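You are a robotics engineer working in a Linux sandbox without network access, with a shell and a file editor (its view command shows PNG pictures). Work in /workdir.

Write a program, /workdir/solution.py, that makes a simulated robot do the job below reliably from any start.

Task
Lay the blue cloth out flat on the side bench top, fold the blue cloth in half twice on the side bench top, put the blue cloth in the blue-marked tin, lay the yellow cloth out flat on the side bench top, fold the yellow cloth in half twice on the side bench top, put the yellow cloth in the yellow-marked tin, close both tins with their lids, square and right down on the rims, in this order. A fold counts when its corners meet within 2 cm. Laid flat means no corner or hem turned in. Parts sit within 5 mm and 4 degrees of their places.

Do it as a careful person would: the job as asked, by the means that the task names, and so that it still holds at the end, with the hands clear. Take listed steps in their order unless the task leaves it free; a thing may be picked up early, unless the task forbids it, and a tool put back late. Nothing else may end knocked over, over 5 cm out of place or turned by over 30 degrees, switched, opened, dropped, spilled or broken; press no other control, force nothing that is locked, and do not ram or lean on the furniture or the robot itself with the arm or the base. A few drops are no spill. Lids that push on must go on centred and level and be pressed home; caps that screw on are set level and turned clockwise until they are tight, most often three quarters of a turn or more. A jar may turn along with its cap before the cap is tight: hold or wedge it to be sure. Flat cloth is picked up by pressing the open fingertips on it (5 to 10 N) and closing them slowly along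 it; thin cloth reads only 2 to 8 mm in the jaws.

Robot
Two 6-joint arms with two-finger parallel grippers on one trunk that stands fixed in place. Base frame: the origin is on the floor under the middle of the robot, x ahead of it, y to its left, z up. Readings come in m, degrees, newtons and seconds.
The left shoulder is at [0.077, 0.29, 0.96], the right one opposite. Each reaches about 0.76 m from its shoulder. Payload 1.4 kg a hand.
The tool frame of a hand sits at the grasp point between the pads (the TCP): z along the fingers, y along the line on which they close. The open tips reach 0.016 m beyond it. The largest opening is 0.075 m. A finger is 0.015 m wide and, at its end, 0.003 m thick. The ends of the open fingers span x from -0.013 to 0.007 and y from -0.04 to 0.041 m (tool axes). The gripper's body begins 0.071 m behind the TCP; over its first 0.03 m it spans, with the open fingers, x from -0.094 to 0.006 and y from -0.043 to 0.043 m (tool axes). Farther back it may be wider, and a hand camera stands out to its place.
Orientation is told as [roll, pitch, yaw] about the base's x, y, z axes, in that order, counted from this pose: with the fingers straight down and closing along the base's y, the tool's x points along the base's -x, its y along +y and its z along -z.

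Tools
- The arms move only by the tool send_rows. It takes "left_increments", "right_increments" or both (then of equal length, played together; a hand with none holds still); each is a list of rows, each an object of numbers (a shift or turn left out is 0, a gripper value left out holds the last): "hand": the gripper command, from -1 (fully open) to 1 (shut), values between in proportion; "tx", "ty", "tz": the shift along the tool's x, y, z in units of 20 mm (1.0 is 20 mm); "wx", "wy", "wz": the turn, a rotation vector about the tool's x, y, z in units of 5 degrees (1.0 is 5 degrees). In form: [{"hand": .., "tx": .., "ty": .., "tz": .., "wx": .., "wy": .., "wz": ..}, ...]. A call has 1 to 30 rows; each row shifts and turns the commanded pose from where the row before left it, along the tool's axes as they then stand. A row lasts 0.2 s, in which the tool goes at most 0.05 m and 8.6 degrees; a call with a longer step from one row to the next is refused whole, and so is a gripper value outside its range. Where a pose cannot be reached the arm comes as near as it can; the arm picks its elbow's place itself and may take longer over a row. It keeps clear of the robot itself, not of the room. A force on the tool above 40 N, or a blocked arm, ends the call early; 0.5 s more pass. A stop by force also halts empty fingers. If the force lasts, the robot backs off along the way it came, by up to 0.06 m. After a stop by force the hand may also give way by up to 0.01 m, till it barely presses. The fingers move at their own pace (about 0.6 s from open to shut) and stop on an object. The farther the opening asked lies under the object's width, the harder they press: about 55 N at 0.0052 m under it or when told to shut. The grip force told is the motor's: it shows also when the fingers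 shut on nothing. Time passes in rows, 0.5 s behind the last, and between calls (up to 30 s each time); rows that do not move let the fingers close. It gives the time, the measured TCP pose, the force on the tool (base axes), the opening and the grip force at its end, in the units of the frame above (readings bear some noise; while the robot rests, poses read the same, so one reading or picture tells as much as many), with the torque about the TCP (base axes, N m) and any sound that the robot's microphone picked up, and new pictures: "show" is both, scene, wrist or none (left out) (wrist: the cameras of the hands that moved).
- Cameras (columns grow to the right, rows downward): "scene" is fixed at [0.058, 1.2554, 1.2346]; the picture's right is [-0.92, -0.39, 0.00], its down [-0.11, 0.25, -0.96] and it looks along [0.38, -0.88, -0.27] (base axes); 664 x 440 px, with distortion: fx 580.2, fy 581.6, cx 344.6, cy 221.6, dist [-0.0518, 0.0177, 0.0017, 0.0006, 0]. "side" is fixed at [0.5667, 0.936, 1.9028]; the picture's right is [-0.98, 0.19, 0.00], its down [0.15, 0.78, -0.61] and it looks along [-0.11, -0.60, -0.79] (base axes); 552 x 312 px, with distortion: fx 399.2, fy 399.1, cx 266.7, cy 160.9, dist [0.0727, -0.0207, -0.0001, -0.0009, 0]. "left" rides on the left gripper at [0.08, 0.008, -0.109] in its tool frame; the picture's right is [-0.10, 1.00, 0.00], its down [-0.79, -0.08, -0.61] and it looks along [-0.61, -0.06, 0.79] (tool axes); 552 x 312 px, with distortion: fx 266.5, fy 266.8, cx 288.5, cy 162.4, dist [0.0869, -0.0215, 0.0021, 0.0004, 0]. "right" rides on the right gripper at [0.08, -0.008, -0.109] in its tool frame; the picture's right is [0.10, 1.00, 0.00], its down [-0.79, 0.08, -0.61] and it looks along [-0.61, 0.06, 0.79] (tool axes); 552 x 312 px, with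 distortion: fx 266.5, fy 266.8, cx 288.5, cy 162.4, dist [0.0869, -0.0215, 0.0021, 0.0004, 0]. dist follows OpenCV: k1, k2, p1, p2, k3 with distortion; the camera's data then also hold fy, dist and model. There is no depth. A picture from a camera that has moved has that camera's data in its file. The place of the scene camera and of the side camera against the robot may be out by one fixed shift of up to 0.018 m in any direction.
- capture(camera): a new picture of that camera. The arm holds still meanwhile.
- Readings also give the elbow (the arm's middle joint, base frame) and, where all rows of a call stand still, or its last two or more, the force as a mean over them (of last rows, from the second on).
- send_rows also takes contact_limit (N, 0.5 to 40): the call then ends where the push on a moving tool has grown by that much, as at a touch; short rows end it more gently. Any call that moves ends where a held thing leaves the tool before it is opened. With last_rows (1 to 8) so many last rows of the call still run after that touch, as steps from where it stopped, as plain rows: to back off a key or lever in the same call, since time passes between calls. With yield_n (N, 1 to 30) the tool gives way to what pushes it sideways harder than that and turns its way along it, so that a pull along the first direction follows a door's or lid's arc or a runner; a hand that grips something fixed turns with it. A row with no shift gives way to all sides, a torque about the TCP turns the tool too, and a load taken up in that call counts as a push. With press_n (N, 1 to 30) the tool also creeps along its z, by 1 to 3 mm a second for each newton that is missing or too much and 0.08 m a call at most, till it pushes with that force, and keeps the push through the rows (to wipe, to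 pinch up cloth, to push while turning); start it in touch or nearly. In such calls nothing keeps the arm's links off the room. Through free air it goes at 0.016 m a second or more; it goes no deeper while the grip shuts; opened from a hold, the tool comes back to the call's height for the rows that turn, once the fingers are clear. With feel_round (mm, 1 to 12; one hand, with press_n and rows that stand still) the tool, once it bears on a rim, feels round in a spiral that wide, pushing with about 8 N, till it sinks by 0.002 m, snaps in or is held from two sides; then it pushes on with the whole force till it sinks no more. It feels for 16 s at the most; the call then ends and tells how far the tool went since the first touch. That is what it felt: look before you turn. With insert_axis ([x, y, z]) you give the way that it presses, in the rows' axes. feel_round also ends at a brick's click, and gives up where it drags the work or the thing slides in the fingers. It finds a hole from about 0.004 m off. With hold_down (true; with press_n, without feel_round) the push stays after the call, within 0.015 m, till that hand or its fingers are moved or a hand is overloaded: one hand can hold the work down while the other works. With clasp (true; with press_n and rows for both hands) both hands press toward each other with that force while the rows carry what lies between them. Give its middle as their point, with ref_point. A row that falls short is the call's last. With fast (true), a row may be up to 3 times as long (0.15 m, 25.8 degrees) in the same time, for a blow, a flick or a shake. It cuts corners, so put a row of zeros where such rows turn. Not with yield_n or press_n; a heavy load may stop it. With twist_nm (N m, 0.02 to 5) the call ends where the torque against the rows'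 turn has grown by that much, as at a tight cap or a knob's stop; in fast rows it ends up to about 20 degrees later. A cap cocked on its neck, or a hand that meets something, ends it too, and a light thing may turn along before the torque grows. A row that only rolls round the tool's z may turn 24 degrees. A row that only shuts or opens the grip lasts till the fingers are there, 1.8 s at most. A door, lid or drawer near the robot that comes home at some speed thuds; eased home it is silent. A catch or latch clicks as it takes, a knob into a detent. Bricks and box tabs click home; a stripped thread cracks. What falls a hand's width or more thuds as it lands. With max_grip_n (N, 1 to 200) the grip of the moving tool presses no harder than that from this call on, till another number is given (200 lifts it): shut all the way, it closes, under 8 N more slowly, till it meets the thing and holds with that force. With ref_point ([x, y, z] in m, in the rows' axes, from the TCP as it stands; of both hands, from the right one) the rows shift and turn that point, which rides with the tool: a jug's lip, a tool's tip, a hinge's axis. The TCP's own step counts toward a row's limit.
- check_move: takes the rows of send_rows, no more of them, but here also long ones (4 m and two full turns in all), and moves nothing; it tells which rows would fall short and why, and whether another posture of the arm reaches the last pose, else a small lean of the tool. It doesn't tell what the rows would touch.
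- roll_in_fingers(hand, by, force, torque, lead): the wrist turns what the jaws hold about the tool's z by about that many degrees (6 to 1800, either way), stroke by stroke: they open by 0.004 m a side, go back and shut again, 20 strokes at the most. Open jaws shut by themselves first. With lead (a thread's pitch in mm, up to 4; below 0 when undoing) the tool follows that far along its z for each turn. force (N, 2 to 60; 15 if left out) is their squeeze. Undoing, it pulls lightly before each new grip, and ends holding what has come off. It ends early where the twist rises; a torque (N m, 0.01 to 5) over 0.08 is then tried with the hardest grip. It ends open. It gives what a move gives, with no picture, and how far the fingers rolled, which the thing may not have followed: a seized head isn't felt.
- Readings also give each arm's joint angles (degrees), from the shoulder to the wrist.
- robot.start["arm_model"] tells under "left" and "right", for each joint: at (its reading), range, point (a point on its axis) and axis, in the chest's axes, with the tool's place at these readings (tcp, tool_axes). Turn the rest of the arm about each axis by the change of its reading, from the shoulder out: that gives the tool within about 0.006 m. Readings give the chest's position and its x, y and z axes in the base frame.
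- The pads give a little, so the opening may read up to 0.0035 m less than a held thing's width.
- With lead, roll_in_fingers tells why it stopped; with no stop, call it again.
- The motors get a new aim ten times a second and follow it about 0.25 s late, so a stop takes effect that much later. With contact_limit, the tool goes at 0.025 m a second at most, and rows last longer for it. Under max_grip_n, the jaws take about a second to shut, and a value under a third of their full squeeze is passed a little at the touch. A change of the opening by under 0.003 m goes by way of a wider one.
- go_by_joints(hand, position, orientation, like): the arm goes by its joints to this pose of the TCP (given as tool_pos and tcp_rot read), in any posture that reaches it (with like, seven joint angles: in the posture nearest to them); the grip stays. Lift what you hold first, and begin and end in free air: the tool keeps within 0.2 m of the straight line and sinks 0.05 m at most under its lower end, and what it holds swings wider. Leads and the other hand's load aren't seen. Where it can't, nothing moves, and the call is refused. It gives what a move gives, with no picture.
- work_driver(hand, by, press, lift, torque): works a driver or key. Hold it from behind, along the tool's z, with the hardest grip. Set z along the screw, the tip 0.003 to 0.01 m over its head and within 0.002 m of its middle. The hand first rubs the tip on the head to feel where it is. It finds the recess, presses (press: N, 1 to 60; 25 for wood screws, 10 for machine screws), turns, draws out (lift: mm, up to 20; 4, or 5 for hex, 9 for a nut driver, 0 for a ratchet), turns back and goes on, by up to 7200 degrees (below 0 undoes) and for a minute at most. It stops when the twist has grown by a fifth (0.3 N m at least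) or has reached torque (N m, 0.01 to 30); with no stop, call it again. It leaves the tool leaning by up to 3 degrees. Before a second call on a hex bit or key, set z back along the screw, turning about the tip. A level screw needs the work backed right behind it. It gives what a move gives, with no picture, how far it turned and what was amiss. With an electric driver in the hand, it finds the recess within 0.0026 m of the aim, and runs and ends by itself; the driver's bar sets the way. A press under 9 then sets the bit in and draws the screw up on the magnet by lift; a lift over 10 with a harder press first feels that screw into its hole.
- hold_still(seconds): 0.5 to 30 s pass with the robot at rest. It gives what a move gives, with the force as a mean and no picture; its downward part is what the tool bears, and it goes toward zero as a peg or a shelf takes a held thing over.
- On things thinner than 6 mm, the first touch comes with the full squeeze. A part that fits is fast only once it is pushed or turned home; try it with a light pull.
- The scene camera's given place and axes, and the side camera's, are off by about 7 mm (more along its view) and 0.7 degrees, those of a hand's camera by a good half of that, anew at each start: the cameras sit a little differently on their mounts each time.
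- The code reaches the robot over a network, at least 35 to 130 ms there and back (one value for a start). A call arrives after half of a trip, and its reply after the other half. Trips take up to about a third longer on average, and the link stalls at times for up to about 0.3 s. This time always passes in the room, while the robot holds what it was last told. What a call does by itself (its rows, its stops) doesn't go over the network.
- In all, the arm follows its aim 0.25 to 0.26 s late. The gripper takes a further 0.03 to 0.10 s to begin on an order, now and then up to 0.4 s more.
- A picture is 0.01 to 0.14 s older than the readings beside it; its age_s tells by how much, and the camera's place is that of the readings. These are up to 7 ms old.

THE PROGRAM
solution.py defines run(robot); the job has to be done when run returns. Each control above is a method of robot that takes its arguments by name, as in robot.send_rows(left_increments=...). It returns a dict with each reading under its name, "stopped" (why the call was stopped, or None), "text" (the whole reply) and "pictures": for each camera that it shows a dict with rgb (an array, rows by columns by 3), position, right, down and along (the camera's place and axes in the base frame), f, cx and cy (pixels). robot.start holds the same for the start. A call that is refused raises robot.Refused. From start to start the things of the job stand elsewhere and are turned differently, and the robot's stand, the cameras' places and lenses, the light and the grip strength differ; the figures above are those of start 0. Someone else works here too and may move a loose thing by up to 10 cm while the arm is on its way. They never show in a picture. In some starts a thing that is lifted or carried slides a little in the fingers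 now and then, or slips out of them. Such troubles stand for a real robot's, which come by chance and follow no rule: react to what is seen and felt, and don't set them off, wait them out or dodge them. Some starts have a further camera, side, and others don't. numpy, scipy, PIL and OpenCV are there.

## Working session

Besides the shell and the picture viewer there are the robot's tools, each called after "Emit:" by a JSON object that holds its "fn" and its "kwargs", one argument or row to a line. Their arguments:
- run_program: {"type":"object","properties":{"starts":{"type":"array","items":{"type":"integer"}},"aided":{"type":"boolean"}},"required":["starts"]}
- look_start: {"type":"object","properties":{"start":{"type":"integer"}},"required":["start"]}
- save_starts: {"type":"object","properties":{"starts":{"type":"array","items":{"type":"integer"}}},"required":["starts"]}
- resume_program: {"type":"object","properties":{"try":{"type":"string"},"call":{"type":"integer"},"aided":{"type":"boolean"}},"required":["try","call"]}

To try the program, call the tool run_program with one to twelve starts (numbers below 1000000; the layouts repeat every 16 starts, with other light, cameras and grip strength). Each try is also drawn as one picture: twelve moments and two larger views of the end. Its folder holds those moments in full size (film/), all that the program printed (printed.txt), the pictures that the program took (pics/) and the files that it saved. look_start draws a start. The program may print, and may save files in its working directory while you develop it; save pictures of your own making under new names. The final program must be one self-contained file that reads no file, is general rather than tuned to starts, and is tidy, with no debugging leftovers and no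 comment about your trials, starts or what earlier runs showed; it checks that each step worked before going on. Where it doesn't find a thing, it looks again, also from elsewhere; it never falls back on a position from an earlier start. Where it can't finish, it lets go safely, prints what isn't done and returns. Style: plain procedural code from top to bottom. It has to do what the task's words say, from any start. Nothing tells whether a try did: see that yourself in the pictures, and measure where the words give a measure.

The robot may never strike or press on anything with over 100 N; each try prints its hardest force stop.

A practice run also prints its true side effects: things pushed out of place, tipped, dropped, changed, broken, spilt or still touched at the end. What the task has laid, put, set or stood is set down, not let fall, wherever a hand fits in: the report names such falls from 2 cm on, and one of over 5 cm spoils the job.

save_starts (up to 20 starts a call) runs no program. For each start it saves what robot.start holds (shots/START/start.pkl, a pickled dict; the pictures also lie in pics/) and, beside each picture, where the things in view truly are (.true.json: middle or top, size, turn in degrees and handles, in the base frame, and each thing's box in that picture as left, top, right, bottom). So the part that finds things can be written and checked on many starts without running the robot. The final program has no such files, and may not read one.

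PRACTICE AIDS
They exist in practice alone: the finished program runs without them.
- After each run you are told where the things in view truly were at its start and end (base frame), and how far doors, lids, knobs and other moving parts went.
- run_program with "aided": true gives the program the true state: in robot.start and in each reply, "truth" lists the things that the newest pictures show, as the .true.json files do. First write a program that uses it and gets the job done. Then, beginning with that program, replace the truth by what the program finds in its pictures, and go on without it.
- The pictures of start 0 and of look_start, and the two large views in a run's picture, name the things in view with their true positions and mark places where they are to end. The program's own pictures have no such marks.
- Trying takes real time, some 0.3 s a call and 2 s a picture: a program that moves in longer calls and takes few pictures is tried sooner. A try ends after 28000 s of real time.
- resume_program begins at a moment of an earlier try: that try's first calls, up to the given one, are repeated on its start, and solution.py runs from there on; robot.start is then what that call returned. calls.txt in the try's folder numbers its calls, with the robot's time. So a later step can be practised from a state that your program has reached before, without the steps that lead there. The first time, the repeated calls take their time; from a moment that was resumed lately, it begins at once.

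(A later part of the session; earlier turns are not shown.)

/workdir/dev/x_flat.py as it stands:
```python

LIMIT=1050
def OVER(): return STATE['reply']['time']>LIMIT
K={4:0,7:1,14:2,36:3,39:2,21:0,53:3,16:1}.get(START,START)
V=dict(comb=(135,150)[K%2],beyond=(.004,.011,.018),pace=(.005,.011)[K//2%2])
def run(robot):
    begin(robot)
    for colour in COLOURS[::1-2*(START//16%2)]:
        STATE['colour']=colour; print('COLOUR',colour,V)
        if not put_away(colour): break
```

View /workdir/view/a.png

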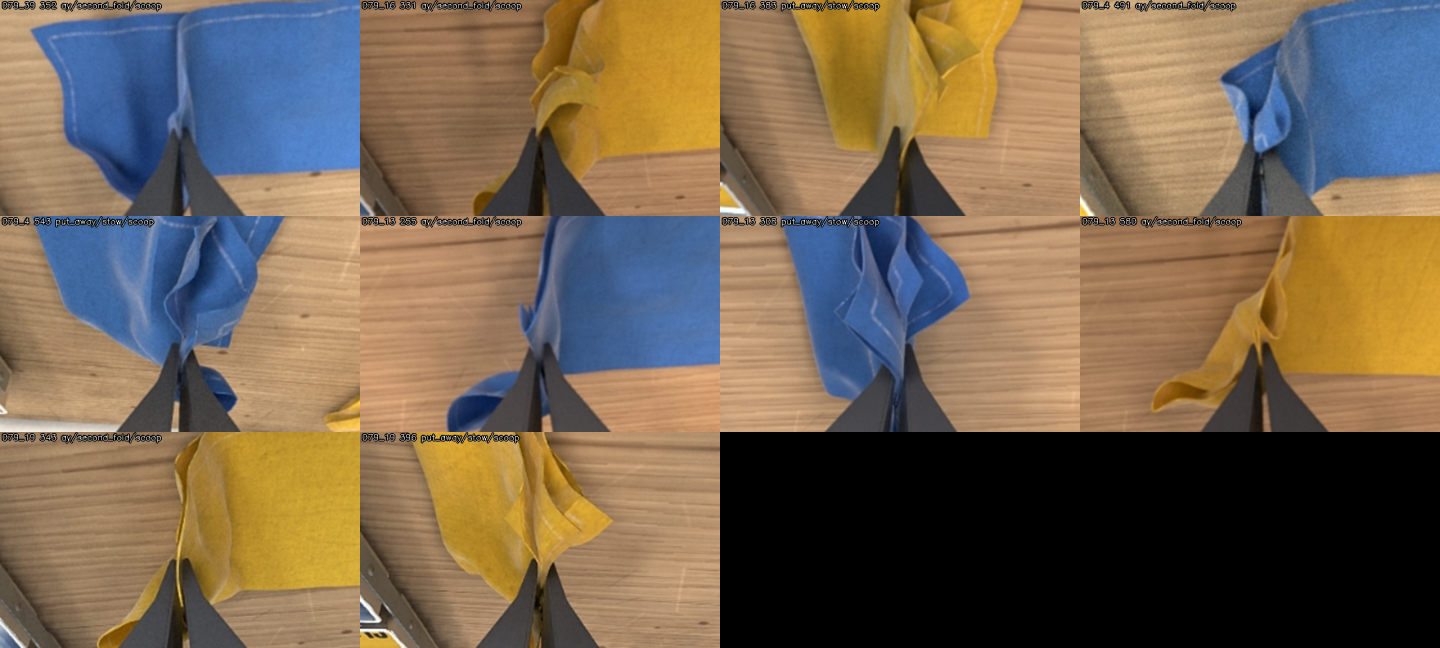

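```bash
cd /workdir/dev; wc -l p*.py rec.py x_flat.py; cat p1_arm.py p2_vision.py
```

```text
   399 p1_arm.py
   311 p2_vision.py
   215 p3_cloth.py
   339 p4_hold.py
   285 p5_flat.py
   205 p6_fold.py
   232 p7_lids.py
    27 p8_run.py
    10 plot.py
   114 rec.py
    10 x_flat.py
  2147 total
"""Lay out two cloths, fold each twice, put each in its tin and close the tins.

A pose is (position, rotation matrix) of a tool in the base frame. Lengths are in
metres and angles in radians.
"""
import itertools

import cv2
import numpy as np
from scipy import ndimage
from scipy.optimize import least_squares
from scipy.spatial.transform import Rotation

DEG = np.pi / 180
HANDS = ("left", "right")
OTHER = {"left": "right", "right": "left"}
SIDE = {"left": 1, "right": -1}
COLOURS = ("blue", "yellow")
UP = np.array([0.0, 0.0, 1.0])
FINGERS_DOWN = np.diag([-1.0, 1.0, -1.0])
OPEN = 0.075
TIP = np.array([0.002, 0.0, 0.014])  # between the fingertips, tool frame

# Joints: heading, shoulder, elbow, wrist pitch, wrist swing, roll.
JOINT_LOW = np.array([-140, -60, 42, -70, -84, -113]) * DEG  # a straighter elbow follows badly
JOINT_HIGH = np.array([140, 112, 155, 99, 84, 113]) * DEG
JOINT_FRICTION = np.array([0.3, 1.3, 0.75, 0.55, 0.55, 0.65]) * DEG
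JOINT_PLAY = np.array([0.16, 0.08, 0.03, 0.03, 0.12, 0.15]) * DEG
JOINT_SAG = 0.07 * DEG  # per N m
JOINT_STIFFNESS = np.array([80, 80, 80, 12, 12, 12])  # N m per radian

# Balls (tool x, y, z, radius) that enclose a gripper with its camera.
HAND_BALLS = np.array([[-0.004, 0, 0.0, 0.016], [-0.03, 0.028, -0.046, 0.014], [-0.03, -0.028, -0.046, 0.014],
                       [-0.084, 0.034, -0.072, 0.013], [-0.084, -0.034, -0.072, 0.013],
                       [-0.003, 0.036, -0.084, 0.012], [-0.003, -0.036, -0.084, 0.012], [-0.044, 0, -0.09, 0.035],
                       [-0.042, 0, -0.14, 0.033], [0.085, 0, -0.117, 0.018], [0.035, 0, -0.119, 0.012]])
ARM_ROOM = 0.028  # to be kept between the arms
CLEAR = 0.09  # a tool this high over the bench passes over all that is on it

ARMS = {}   # per hand: geometry, calibration and the state of its command
STATE = {}  # the robot, its last reply and what is known of the bench


# ---------------------------------------------------------------- geometry

def turn(vector):
    return cv2.Rodrigues(np.asarray(vector, float))[0]


def turn_of(matrix):
    return Rotation.from_matrix(matrix).as_rotvec()


def unit(vector):
    return vector / max(np.linalg.norm(vector), 1e-9)


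def distance(a, b):
    return float(np.linalg.norm(np.asarray(a)[:2] - np.asarray(b)[:2]))


def heading(vector):
    return float(np.arctan2(vector[1], vector[0]))


def toward(angle):
    return np.array([np.cos(angle), np.sin(angle)])


def wrap(angle, period=2 * np.pi):
    return (angle + period / 2) % period - period / 2


def above(point, height):
    """The point at this height over the bench top."""
    return np.array([point[0], point[1], STATE["bench_z"] + height])


def attitude(yaw, lean=0.0, lean_to=None):
    """Tool rotation: the camera faces yaw and the fingers point lean off the vertical toward lean_to."""
    lean_to = yaw if lean_to is None else lean_to
    return turn(lean * np.array([np.sin(lean_to), -np.cos(lean_to), 0])) @ turn(yaw * UP) @ FINGERS_DOWN


def yaw_of(rotation):
    return wrap(heading(rotation[:, 1]) - np.pi / 2)


def tip_pose(spot, height, rotation):
    return above(spot, height) - rotation @ TIP, rotation


def tip_of(pose):
    return pose[0] + pose[1] @ TIP


def leant(pose, lean, lean_to):
    """The pose tilted about its fingertips, so that the fingers point more toward lean_to."""
    rotation = turn(lean * np.array([np.sin(lean_to), -np.cos(lean_to), 0])) @ pose[1]
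    return tip_of(pose) - rotation @ TIP, rotation


# ---------------------------------------------------------------- arm model

def read_pose(reply, hand):
    rotation = Rotation.from_euler("xyz", reply[hand + "_tcp_rot"], degrees=True).as_matrix()
    return np.array(reply[hand + "_tool_pos"]), rotation @ FINGERS_DOWN


def set_up(robot):
    STATE.clear()
    STATE.update(robot=robot, reply=robot.start, bench_z=robot.start["chest position"][2] - 0.23, far=np.inf,
                 tins={}, lids={}, closed=[], cloths={}, tried=[], stretches=0, combings=0,
                 chance=np.random.default_rng(0))
    for hand in HANDS:
        model = robot.start["arm_model"][hand]
        point, axis = np.array(model["point"]), np.array(model["axis"])
        wrist = point[5] + axis[5] * ((point[6] - point[5]) @ axis[5])
        ARMS[hand] = dict(
            base=np.r_[point[0][:2], point[1][2]] + robot.start["chest position"],
            links=[distance(point[1], point[0]), np.linalg.norm(point[3] - point[1]),
                   np.linalg.norm(point[4] - point[3]), np.linalg.norm(wrist - point[4])],
            tcp=np.array(model["tool_axes"]) @ (model["tcp"] - wrist),
            offset=np.zeros(6), shift=np.zeros(3), lens_shift=np.zeros(3), lens_turn=np.zeros(3),
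            command=read_pose(robot.start, hand), bias=np.zeros(6), going=np.zeros(6), gap=OPEN, adrift=False)
        ARMS[hand]["joints"] = solve(hand, ARMS[hand]["command"])


def chain(hand, joints):
    """Places of shoulder, elbow and both wrist joints, and the tool's pose, of the ideal arm."""
    arm = ARMS[hand]
    frame = turn(joints[0] * UP)
    places = [arm["base"] + frame[:, 0] * arm["links"][0]]
    for k in (1, 2, 3):
        frame = frame @ turn([0, joints[k], 0])
        places.append(places[-1] + frame[:, 2] * arm["links"][k])
    frame = frame @ turn([joints[4], 0, 0]) @ turn(joints[5] * UP)
    return np.array(places), (places[-1] + frame @ arm["tcp"], frame)


def solve(hand, pose):
    """Joint angles of the ideal arm for a pose; the elbow is straight where the pose is too far."""
    arm = ARMS[hand]
    out, upper, fore, drop = arm["links"]
    wrist = pose[0] - pose[1] @ arm["tcp"] - arm["base"]
    local = turn(-heading(wrist) * UP) @ pose[1]
    pitch = np.arctan2(local[0, 2], local[2, 2]) % (2 * np.pi)
    r, z = np.hypot(wrist[0], wrist[1]) - out - drop * np.sin(pitch), wrist[2] - drop * np.cos(pitch)
    bend = np.arccos(np.clip((r * r + z * z - upper ** 2 - fore ** 2) / (2 * upper * fore), -1, 1))
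    lift = np.arctan2(r, z) - np.arctan2(fore * np.sin(bend), upper + fore * np.cos(bend))
    return np.array([heading(wrist), lift, bend, pitch - lift - bend,
                     -np.arcsin(np.clip(local[1, 2], -1, 1)), np.arctan2(local[1, 0], local[1, 1])])


def give(hand, joints, force):
    """How far the joints give when the fingertips push with this force."""
    tips = [tip_of(chain(hand, joints + 0.001 * step)[1]) for step in np.vstack([np.zeros(6), np.eye(6)])]
    return (np.array(tips[1:]) - tips[0]) @ force / 0.001 / JOINT_STIFFNESS


def sag(hand, joints):
    """How far the pitch joints give under the arm's own weight."""
    reach = np.array(ARMS[hand]["links"][1:]) * np.sin(np.cumsum(joints[1:4])) * [31, 19, 23]
    return JOINT_SAG * np.r_[0, np.cumsum(reach[::-1])[::-1], 0, 0]


def true_pose(hand, joints, going):
    """Where the tool really is at these joint readings, by the calibration."""
    arm = ARMS[hand]
    position, rotation = chain(hand, joints + arm["offset"] + sag(hand, joints) - JOINT_PLAY * going)[1]
    return position + arm["shift"], rotation


def joints_for(hand, pose):
    """The joint readings at which the tool really is at this pose."""
    joints = solve(hand, (pose[0] - ARMS[hand]["shift"], pose[1])) - ARMS[hand]["offset"]
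    return joints - sag(hand, joints)


def measured(hand):
    return true_pose(hand, solve(hand, read_pose(STATE["reply"], hand)), ARMS[hand]["going"])


def aimed(hand):
    """The pose that the next path starts from: the measured one, or the aim of a tool that presses."""
    return true_pose(hand, ARMS[hand]["joints"], ARMS[hand]["going"])


def ball_centres(pose):
    return pose[0] + HAND_BALLS[:, :3] @ pose[1].T


def leeway(hand, pose):
    """The smallest angle by which the joints stay in range and the gripper off the trunk, wall and bench."""
    joints = joints_for(hand, pose)
    x, y, z = (ball_centres(chain(hand, joints)[1]) - ARMS[hand]["base"]).T
    plate = np.hypot(np.maximum(x - 0.124, 0), np.maximum(np.abs(z + 0.138) - 0.036, 0))
    foot = np.sqrt(x * x + y * y + np.maximum(z, 0) ** 2) - 0.075
    x, _, z = ball_centres(pose).T
    bench = np.r_[1, z[1:] - min(STATE["bench_z"], z[0] - 0.012)]
    room = np.min([plate, foot, STATE["far"] - x, bench] - HAND_BALLS[:, 3])
    return min((joints - JOINT_LOW).min(), (JOINT_HIGH - joints).min(), room / 0.35)


def balls(hand, pose):
    """Centres and radii of balls that enclose the gripper, wrist and forearm."""
    places = chain(hand, solve(hand, pose))[0]
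    motor = places[3] + np.r_[unit((places[3] - places[0])[:2]) * 0.05, 0]
    centres = np.vstack([ball_centres(pose), motor, places[3], places[2],
                         0.7 * places[2] + 0.3 * places[1], 0.4 * places[2] + 0.6 * places[1], places[1]])
    return centres, np.r_[HAND_BALLS[:, 3], 0.04, 0.035, 0.05, 0.055, 0.04, 0.065]


def clearance(poses):
    """The room between the two arms; a hand that is not named stays where it is."""
    (a, ra), (b, rb) = (balls(hand, poses.get(hand) or aimed(hand)) for hand in HANDS)
    return (np.linalg.norm(a[:, None] - b, axis=2) - ra[:, None] - rb).min()


# ---------------------------------------------------------------- motion

def steps_between(a, b, stride, swing=6 * DEG):
    return int(np.ceil(max(np.linalg.norm(b[0] - a[0]) / stride, np.linalg.norm(turn_of(a[1].T @ b[1])) / swing, 1)))


def straight(a, b, count):
    """count poses from a (left out) to b."""
    swing = turn_of(a[1].T @ b[1])
    return [(a[0] + (b[0] - a[0]) * k / count, a[1] @ turn(swing * k / count)) for k in range(1, count + 1)]


def command_for(hand, pose, force):
    """The command that takes the tool on to pose and pushes with the force there; every joint is led by its friction."""
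    arm = ARMS[hand]
    joints = joints_for(hand, pose)
    change = joints + JOINT_PLAY * arm["going"] - arm["joints"]
    arm["going"] = np.clip(arm["going"] + change / (0.12 * DEG), -1, 1)
    arm["joints"] = joints + JOINT_PLAY * arm["going"]
    led = arm["joints"] + arm["bias"] + JOINT_FRICTION * arm["going"]
    if force.any():
        led += give(hand, joints, force)
    return chain(hand, np.clip(led, JOINT_LOW - np.array([2, 2, 25, 2, 2, 2]) * DEG, JOINT_HIGH + 2 * DEG))[1]


def row_to(hand, command, gap):
    position, rotation = ARMS[hand]["command"]
    values = np.r_[rotation.T @ (command[0] - position) / 0.02, turn_of(rotation.T @ command[1]) / (5 * DEG),
                   np.clip(1 - 2 * gap / OPEN, -1, 1)]
    ARMS[hand].update(command=command, gap=gap)
    return dict(zip(("tx", "ty", "tz", "wx", "wy", "wz", "hand"), map(float, values.round(6))))


def cut_short():
    """Why the last call didn't take the tools to their aims, or None."""
    return STATE["reply"]["stopped"] or ("out of reach" if "out of reach" in STATE["reply"]["text"] else None)


def take_reading(hand):
    """Learn how far the resting arm lies off its command; start afresh if the command was cut short."""
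    arm = ARMS[hand]
    pose = read_pose(STATE["reply"], hand)
    arm["joints"] = solve(hand, pose)
    arm["bias"] = solve(hand, arm["command"]) - arm["joints"] - JOINT_FRICTION * arm["going"]
    if cut_short() or np.abs(arm["bias"]).max() > 6 * DEG:
        arm.update(command=pose, bias=np.zeros(6), going=np.zeros(6), adrift=True)


def item(values, k):
    values = np.atleast_1d(values)
    return values[min(k, len(values) - 1)]


def play(paths, gaps=None, push=0, slants=None, rest=0, free=True, **options):
    """Run the hands along paths of poses, one pose a row.

    Each hand's gap, and the downward push in newtons, is one value or one for each pose.
    A hand's slant is the sideways force (x, y) for each newton of push.
    free says that nothing holds the tools back at the end. Returns False if the robot stopped early.
    """
    count = max(len(path) for path in paths.values())
    rows, pace = {hand: [] for hand in paths}, 3 if options.get("fast") else 1
    for k in range(count + rest):
        commands = {hand: command_for(hand, path[min(k, len(path) - 1)], item(push, k) * np.r_[(slants or {}).get(hand, [0, 0]), -1])
                    for hand, path in paths.items()}
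        parts = max(steps_between(ARMS[hand]["command"], commands[hand], 0.049 * pace, 8.4 * DEG * pace) for hand in paths)
        for hand in paths:
            gap = item((gaps or {}).get(hand, ARMS[hand]["gap"]), k)
            for part in straight(ARMS[hand]["command"], commands[hand], parts):
                rows[hand].append(row_to(hand, part, gap))
    for first in range(0, len(next(iter(rows.values()))), 30):
        batch = {hand + "_increments": rows[hand][first:first + 30] for hand in paths}
        STATE["reply"] = STATE["robot"].send_rows(**batch, **options)
        if cut_short():
            print("move cut short:", cut_short())
            break
    if free or cut_short():
        for hand in paths:
            take_reading(hand)
    return not cut_short()


def move(goals, stride=0.035, **options):
    """Move the tools in straight lines; they arrive together."""
    count = max(steps_between(aimed(hand), goal, stride) for hand, goal in goals.items())
    return play({hand: straight(aimed(hand), goal, count) for hand, goal in goals.items()}, **options)


def settle(goals, within=0.001):
    """Correct what friction has left of the way to the goals."""
    for _ in range(3):
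        off = {hand: goal for hand, goal in goals.items() if steps_between(measured(hand), goal, within, within * 8) > 1}
        if not off:
            break
        move(off, rest=2)


def rise(hands, height, **options):
    """Lift the tools straight up to at least this height over the bench, leaning as the wrists need it."""
    goals = {}
    for hand in hands:
        position, rotation = measured(hand)
        if position[2] < STATE["bench_z"] + height - 0.005:
            goals[hand] = within_reach(hand, (above(position, height), rotation))
    return move(goals, **options) if goals else True


def within_reach(hand, pose):
    """The pose, leant toward or away from the shoulder as far as is needed to reach it."""
    tried = []
    for lean in sorted(range(-40, 80, 2), key=abs):
        option = leant(pose, lean * DEG, heading(pose[0] - ARMS[hand]["base"]))
        tried.append((leeway(hand, option), option))
        if tried[-1][0] > DEG:
            break
    return max(tried, key=lambda each: each[0])[1]


def apart(poses):
    """The poses within reach; two hands lean away from each other as far as they need to."""
    way = heading(tip_of(poses["right"]) - tip_of(poses["left"])) if len(poses) == 2 else 0
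    for lean in np.arange(0, 45, 3) * DEG:
        option = {hand: within_reach(hand, leant(pose, SIDE[hand] * lean, way)) for hand, pose in poses.items()}
        if len(poses) == 1 or clearance(option) > ARM_ROOM:
< truncated lines 357-431 >
...view["axes"] = lens_pose(view["hand"], view["tool"])


def look(hand):
    """A new picture of a hand's camera, with its calibrated pose."""
    view = dict(STATE["robot"].capture(camera=hand)["pictures"][hand])
    place, axes = mount(hand)
    rotation = Rotation.from_matrix(np.array([view["right"], view["down"], view["along"]]).T @ axes.T).as_matrix()
    view.update(hand=hand, going=ARMS[hand]["going"], gap=STATE["reply"][hand + "_finger_gap"],
                joints=solve(hand, (view["position"] - rotation @ place, rotation)),
                fy=view.get("fy", view["f"]), dist=np.array(view.get("dist", np.zeros(5)), float))
    place_view(view)
    return view


def project(view, points):
    """Pixels (column, row) of points in the base frame."""
    local = (np.asarray(points) - view["place"]) @ view["axes"]
    depth = np.maximum(local[..., 2], 1e-3)
    x, y = local[..., 0] / depth, local[..., 1] / depth
    k1, k2, p1, p2, k3 = view["dist"]
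    r = np.minimum(x * x + y * y, 2.5)
    gain = 1 + r * (k1 + r * (k2 + r * k3))
    cross = np.clip(x * y, -2, 2)
    return np.stack([view["f"] * (x * gain + 2 * p1 * cross + p2 * (r + 2 * np.minimum(x * x, 2.5))) + view["cx"],
                     view["fy"] * (y * gain + p1 * (r + 2 * np.minimum(y * y, 2.5)) + 2 * p2 * cross) + view["cy"]], -1)


def rays(view, pixels):
    """Directions of pixels in the camera's own axes."""
    matrix = np.array([[view["f"], 0, view["cx"]], [0, view["fy"], view["cy"]], [0, 0, 1]])
    flat = cv2.undistortPoints(np.asarray(pixels, float).reshape(-1, 1, 2), matrix, view["dist"]).reshape(-1, 2)
    return np.c_[flat, np.ones(len(flat))]


def on_level(view, pixels, height=0.0):
    """x and y at which the pixels' rays meet the level at this height over the bench."""
    ways = rays(view, pixels) @ view["axes"].T
    reach = (STATE["bench_z"] + height - view["place"][2]) / np.minimum(ways[:, 2], -0.05)
    return view["place"][:2] + ways[:, :2] * reach[:, None]


def sample(view, image, points):
    """The image's values at an array of points (rows, columns, 3); zero outside the picture."""
    pixels = np.clip(project(view, points), -1e4, 1e4).astype(np.float32)
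    return cv2.remap(image.astype(np.float32, copy=False), pixels[..., 0], pixels[..., 1], cv2.INTER_LINEAR)


def grid(middle, half, step, height=0.0):
    """Points of a level square, x down the rows and y along the columns."""
    ticks = np.arange(-half, half, step)
    return np.stack(np.broadcast_arrays(middle[0] + ticks[:, None], middle[1] + ticks, STATE["bench_z"] + height), -1)


def box(size):
    return np.ones((size, size), np.uint8)


def closed(mask, size):
    return cv2.morphologyEx(mask.astype(np.uint8), cv2.MORPH_CLOSE, box(size)) > 0


def opened(mask, size):
    return cv2.morphologyEx(mask.astype(np.uint8), cv2.MORPH_OPEN, box(size)) > 0


def shrunk(mask, size):
    return cv2.erode(mask.astype(np.uint8), box(size)) > 0


def grown(mask, size):
    return cv2.dilate(mask.astype(np.uint8), box(size)) > 0


def blobs(mask, smallest):
    """Masks of the connected patches of at least that many pixels, the largest first."""
    count, labels, stats, _ = cv2.connectedComponentsWithStats(mask.astype(np.uint8))
    order = sorted(range(1, count), key=lambda k: -stats[k, cv2.CC_STAT_AREA])
    return [labels == k for k in order if stats[k, cv2.CC_STAT_AREA] >= smallest]


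def tint(view, name):
    """Mask of the blue, yellow or wood-coloured pixels, by colour ratios."""
    red, green, blue = np.moveaxis(np.log(cv2.GaussianBlur(view["rgb"].astype(np.float32), (0, 0), 0.8) + 4), 2, 0)
    if name == "blue":
        return blue - red > 0.45
    if name == "yellow":
        return (green - blue > 0.85) & (red - green < 0.5)
    return (red - blue > 0.3) & (green - blue < 0.7) & (red - green > 0.1)


def viewing_pose(hand, target, reach, rotation, row=-0.33):
    """The pose with this rotation whose camera sees the target from reach away, over the fingertips."""
    place, axes = lens_pose(hand, (np.zeros(3), rotation))
    return target - reach * unit(axes @ [0, row, 1]) - place, rotation


# ---------------------------------------------------------------- calibration

TIPS = np.array([[0.005, -0.0395, 0.014], [0.005, 0.0395, 0.014]])  # of the open fingers, tool frame
PATCH, PATCH_STEP = 10, 0.0015
DOUBT = np.r_[np.array([1, 1, 1, 2, 2, 3]) * DEG, [0.006] * 3, [0.005] * 3, [0.4 * DEG] * 3]


def find_lettering(view, colour):
    """The pixel in the middle of the black word on a tin's label, or None."""
    points = grid(on_level(view, [view["cx"], view["cy"] / 2])[0], 0.45, 0.002)
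    bright = sample(view, view["rgb"].max(2), points)
    label = shrunk(closed(sample(view, tint(view, colour), points) > 0.5, 17), 3)
    ink = (bright < 0.65 * cv2.morphologyEx(bright, cv2.MORPH_CLOSE, box(9))) & label
    for word in blobs(closed(ink, 7), 200):
        (column, row), sides, _ = cv2.minAreaRect(cv2.findNonZero(word.astype(np.uint8)))
        short, long = np.sort(sides) * 0.002
        if 0.058 < long < 0.088 and 0.02 < short < 0.04 and label[grown(word, 7)].mean() > 0.97:
            return project(view, points[0, 0] + [row * 0.002, column * 0.002, 0])
    return None


def find_fingertips(hand, views):
    """Note the mask of the open fingers, which stay dark in all views; return the rays of their tips."""
    lightest = np.percentile([view["rgb"][..., 0] / view["rgb"][..., 0].mean() for view in views], 75, axis=0)
    lightest = cv2.GaussianBlur(lightest.astype(np.float32), (0, 0), 0.7)
    view, tips, mask = views[0], [], np.zeros(lightest.shape, bool)
    for tip in TIPS:
        column, row = project(view, view["tool"][0] + view["tool"][1] @ tip).astype(int)
        near = lightest[row - 40:row + 60, column - 45:column + 45]
        level = (np.percentile(near, 4) + np.percentile(near, 70)) / 2
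        rows, columns = np.nonzero(blobs(near < level, 1)[0])
        top = rows < rows.min() + 3
        tips.append([column - 45 + columns[top].mean(), row - 40 + rows[top].mean() - 1.5])
        mask |= lightest < level
    ARMS[hand]["fingers"] = np.any([part for part in blobs(mask, 500) if part[-1].any()], axis=0)
    ARMS[hand]["lens"] = {key: view[key] for key in ("f", "fy", "cx", "cy", "dist")}
    return rays(view, tips)


def match_patches(views, middle, search):
    """Sightings (view, mark, ray, weight) of patches of wood grain and of the labels, and the marks' heights."""
    points = grid(middle, 0.4, PATCH_STEP)
    maps, usable, on_label = [], [], 0
    for view in views:
        grey = sample(view, cv2.GaussianBlur(np.log(view["rgb"].mean(2) + 5), (0, 0), 0.7), points)
        maps.append(grey - cv2.GaussianBlur(grey, (0, 0), 3))
        wood = shrunk(closed(sample(view, tint(view, "wood"), points) > 0.5, 7), 2 * PATCH + 9)
        label = shrunk(closed(sample(view, tint(view, "blue") | tint(view, "yellow"), points) > 0.5, 21), 2 * PATCH + 3)
        off_tins = np.min([np.abs(points[..., :2] - tin).max(2) for tin in STATE["tins"].values()], axis=0)
        on_label = off_tins < 0.05
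        steep = np.linalg.norm(points - view["place"], axis=2) < 2 * (view["place"][2] - STATE["bench_z"])
        usable.append(steep & ((wood & (off_tins > 0.135)) | (label & on_label)))
    maps, usable = np.array(maps), np.array(usable)
    mean = ((maps * usable).sum(0) / np.maximum(usable.sum(0), 3)).astype(np.float32)
    edge = PATCH + search + 1
    shared = np.pad((usable.sum(0) >= 3)[edge:-edge, edge:-edge], edge).astype(np.uint8)
    marks = cv2.goodFeaturesToTrack(np.clip(mean, -0.08, 0.08), 160, 0.001, 16, mask=shared, blockSize=7)
    sightings, heights = [], []
    for column, row in [] if marks is None else marks[:, 0].astype(int):
        seen = np.nonzero(usable[:, row, column])[0]
        ranges = np.array([np.linalg.norm(views[k]["place"] - points[row, column]) for k in seen])
        areas = maps[seen, row - edge + 1:row + edge, column - edge + 1:column + edge]
        pattern = np.average(areas[:, search:-search, search:-search], 0, ranges ** -6).astype(np.float32)
        for k, area, reach in zip(seen, areas, ranges):
            score = cv2.matchTemplate(area, pattern, cv2.TM_CCOEFF_NORMED)
            _, best, _, (j, i) = cv2.minMaxLoc(score)
            if best < 0.6 or min(i, j) == 0 or max(i, j) == 2 * search:
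                continue
            n = score[i - 1:i + 2, j - 1:j + 2].astype(float)
            mixed = (n[0, 2] + n[2, 0] - n[0, 0] - n[2, 2]) / 4
            peak = np.array([[2 * best - n[0, 1] - n[2, 1], mixed], [mixed, 2 * best - n[1, 0] - n[1, 2]]])
            weak, strong = np.linalg.eigvalsh(peak)
            if weak > 1e-3:
                off = np.linalg.solve(peak, [n[2, 1] - n[0, 1], n[1, 2] - n[1, 0]]) / 2 + [i - search, j - search]
                pixel = project(views[k], points[row, column] + np.r_[off * PATCH_STEP, 0])
                sightings.append((k, len(heights), rays(views[k], pixel)[0], peak / strong / max(reach, 0.25) / 0.004))
        heights.append(0.003 * on_label[row, column])
    return sightings, heights


def adjust(views, tips, sightings, heights):
    """Fit both arms' errors and the bench's height so that all views agree; return the typical misfit."""
    which, mark, ray, weight = (np.array(column) for column in zip(*sightings))
    heights, squared = np.array(heights), weight @ weight
    drop = np.array([view["place"][2] - STATE["bench_z"] for view in views])[which]
    names = ("offset", "shift", "lens_shift", "lens_turn")

    def misfit(values):
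        STATE["bench_z"] = values[-1] / 100
        out = [values[:-1]]
        for hand, errors in zip(HANDS, values[:-1].reshape(2, -1) * DOUBT):
            ARMS[hand].update(zip(names, np.split(errors, [6, 9, 12])))
            place, axes = lens_pose(hand, (np.zeros(3), np.eye(3)))
            local = (TIPS - place) @ axes
            out.append((local / local[:, 2:] - tips[hand])[:, :2].ravel() / 0.0015)
        for view in views:
            place_view(view)
        place = np.array([view["place"] for view in views])[which]
        way = np.einsum("nij,nj->ni", np.array([view["axes"] for view in views])[which], ray)
        fall = place[:, 2] - STATE["bench_z"] - heights[mark]
        spot = place[:, :2] - way[:, :2] * (fall / way[:, 2])[:, None]
        total, pull = np.tile(np.eye(2) * 1e-6, (len(heights), 1, 1)), np.zeros((len(heights), 2))
        np.add.at(total, mark, squared)
        np.add.at(pull, mark, np.einsum("nij,nj->ni", squared, spot))
        agreed = np.linalg.solve(total, pull[..., None])[..., 0]
        off = (np.einsum("nij,nj->ni", weight, spot - agreed[mark]) * (drop / fall)[:, None]).ravel()
        return np.concatenate(out + [off / (1 + (off / 0.7) ** 2) ** 0.25])

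    first = np.concatenate([np.concatenate([ARMS[hand][name] for name in names]) / DOUBT for hand in HANDS])
    best = least_squares(misfit, np.r_[first, STATE["bench_z"] * 100], max_nfev=15).x
    return np.median(np.linalg.norm(misfit(best)[-2 * len(which):].reshape(-1, 2), axis=1))


def calibration_poses(hand, targets, count, rng):
    """Poses that see the targets with joints as different as can be, in an order that is short to travel."""
    poses = []
    for _ in range(6000):
        target = above(targets[rng.integers(len(targets))] + rng.uniform(-0.04, 0.04, 2), 0)
        rotation = attitude(rng.uniform(-np.pi, np.pi), rng.uniform(0, 45 * DEG), rng.uniform(-np.pi, np.pi))
        pose = viewing_pose(hand, target, rng.uniform(0.24, 0.42), rotation)
        if 0.1 < pose[0][2] - STATE["bench_z"] and unit(target - lens_pose(hand, pose)[0])[2] < -0.6 \
                and leeway(hand, pose) > 5 * DEG and clearance({hand: pose}) > 0.06:
            centres, radii = balls(hand, pose)
            if (centres[:, 0] + radii).max() < targets[:, 0].max() + 0.2 \
                    and (centres[:, 2] - radii).min() > STATE["bench_z"] + 0.08:
                poses.append(pose)
        if len(poses) == 120:
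            break
    joints = np.array([solve(hand, pose) for pose in poses]) * [1.5, 1.5, 1, 1, 2, 0.6]
    chosen = [0]
    while len(chosen) < count:
        chosen.append(int(np.linalg.norm(joints[:, None] - joints[chosen], axis=2).min(1).argmax()))
    return [poses[k] for k in sorted(chosen, key=lambda k: joints[k, 5])]


def note_labels(views):
    """Put each tin where the views saw its label's word; return those sightings."""
    sightings = []
    for mark, colour in enumerate(COLOURS):
        spots = []
        for k, view in enumerate(views):
            pixel = find_lettering(view, colour)
            if pixel is not None:
                spots.append(on_level(view, pixel)[0])
                sightings.append((k, mark, rays(view, pixel)[0], np.eye(2) / 0.002))
        if spots:
            STATE["tins"][colour] = np.median(spots, axis=0)
    return sightings


def calibrate():
    """Look at the bench from many postures and work out the errors of joints and cameras."""
    rng = np.random.default_rng(0)
    views = []
    for yaw, out in ((0, 0.24), (-35, 0.24), (-15, 0.32), (-55, 0.3), (30, 0.26)):
        travel({hand: within_reach(hand, (ARMS[hand]["base"] + np.r_[toward(SIDE[hand] * yaw * DEG / 2) * out, 0.02],
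                                          attitude(SIDE[hand] * yaw * DEG))) for hand in HANDS}, rest=2)
        views += [look(hand) for hand in HANDS]
        note_labels(views[-2:])
        if len(STATE["tins"]) == 2 and len(views) >= 4:
            break
    if len(STATE["tins"]) < 2:
        return False
    for _ in range(3):
        tins = np.mean(list(STATE["tins"].values()), axis=0)
        for hand in HANDS:
            park([OTHER[hand]])
            targets = tins + ([[0, 0.06], [-0.03, 0.2], [0, 0.32]] if hand == "left" else [[0, 0], [0.05, 0.05], [-0.03, 0.2]])
            for pose in calibration_poses(hand, targets, 13, rng):
                travel({hand: pose}, rest=3)
                views.append(look(hand))
        tips = {hand: find_fingertips(hand, [view for view in views if view["hand"] == hand]) for hand in HANDS}
        if fit_views(views, tips):
            STATE["survey"] = views
            return True
        views = []
    return False


def fit_views(views, tips):
    """Calibrate roughly on the labels, then finely on the wood grain."""
    for _ in range(2):
        sightings = note_labels(views)
        if len(sightings) < 10:
            return False
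        adjust(views, tips, sightings, [0.003, 0.003])
    for search in (6, 4, 3):
        note_labels(views)
        sightings, heights = match_patches(views, np.mean(list(STATE["tins"].values()), axis=0) + [0, 0.2], search)
        if len(sightings) < 100:
            return False
        misfit = adjust(views, tips, sightings, heights)
    note_labels(views)
    print(f"calibrated on {len(sightings)} sightings, misfit {misfit:.2f}, bench top at {STATE['bench_z']:.3f}")
    return misfit < 0.8
```

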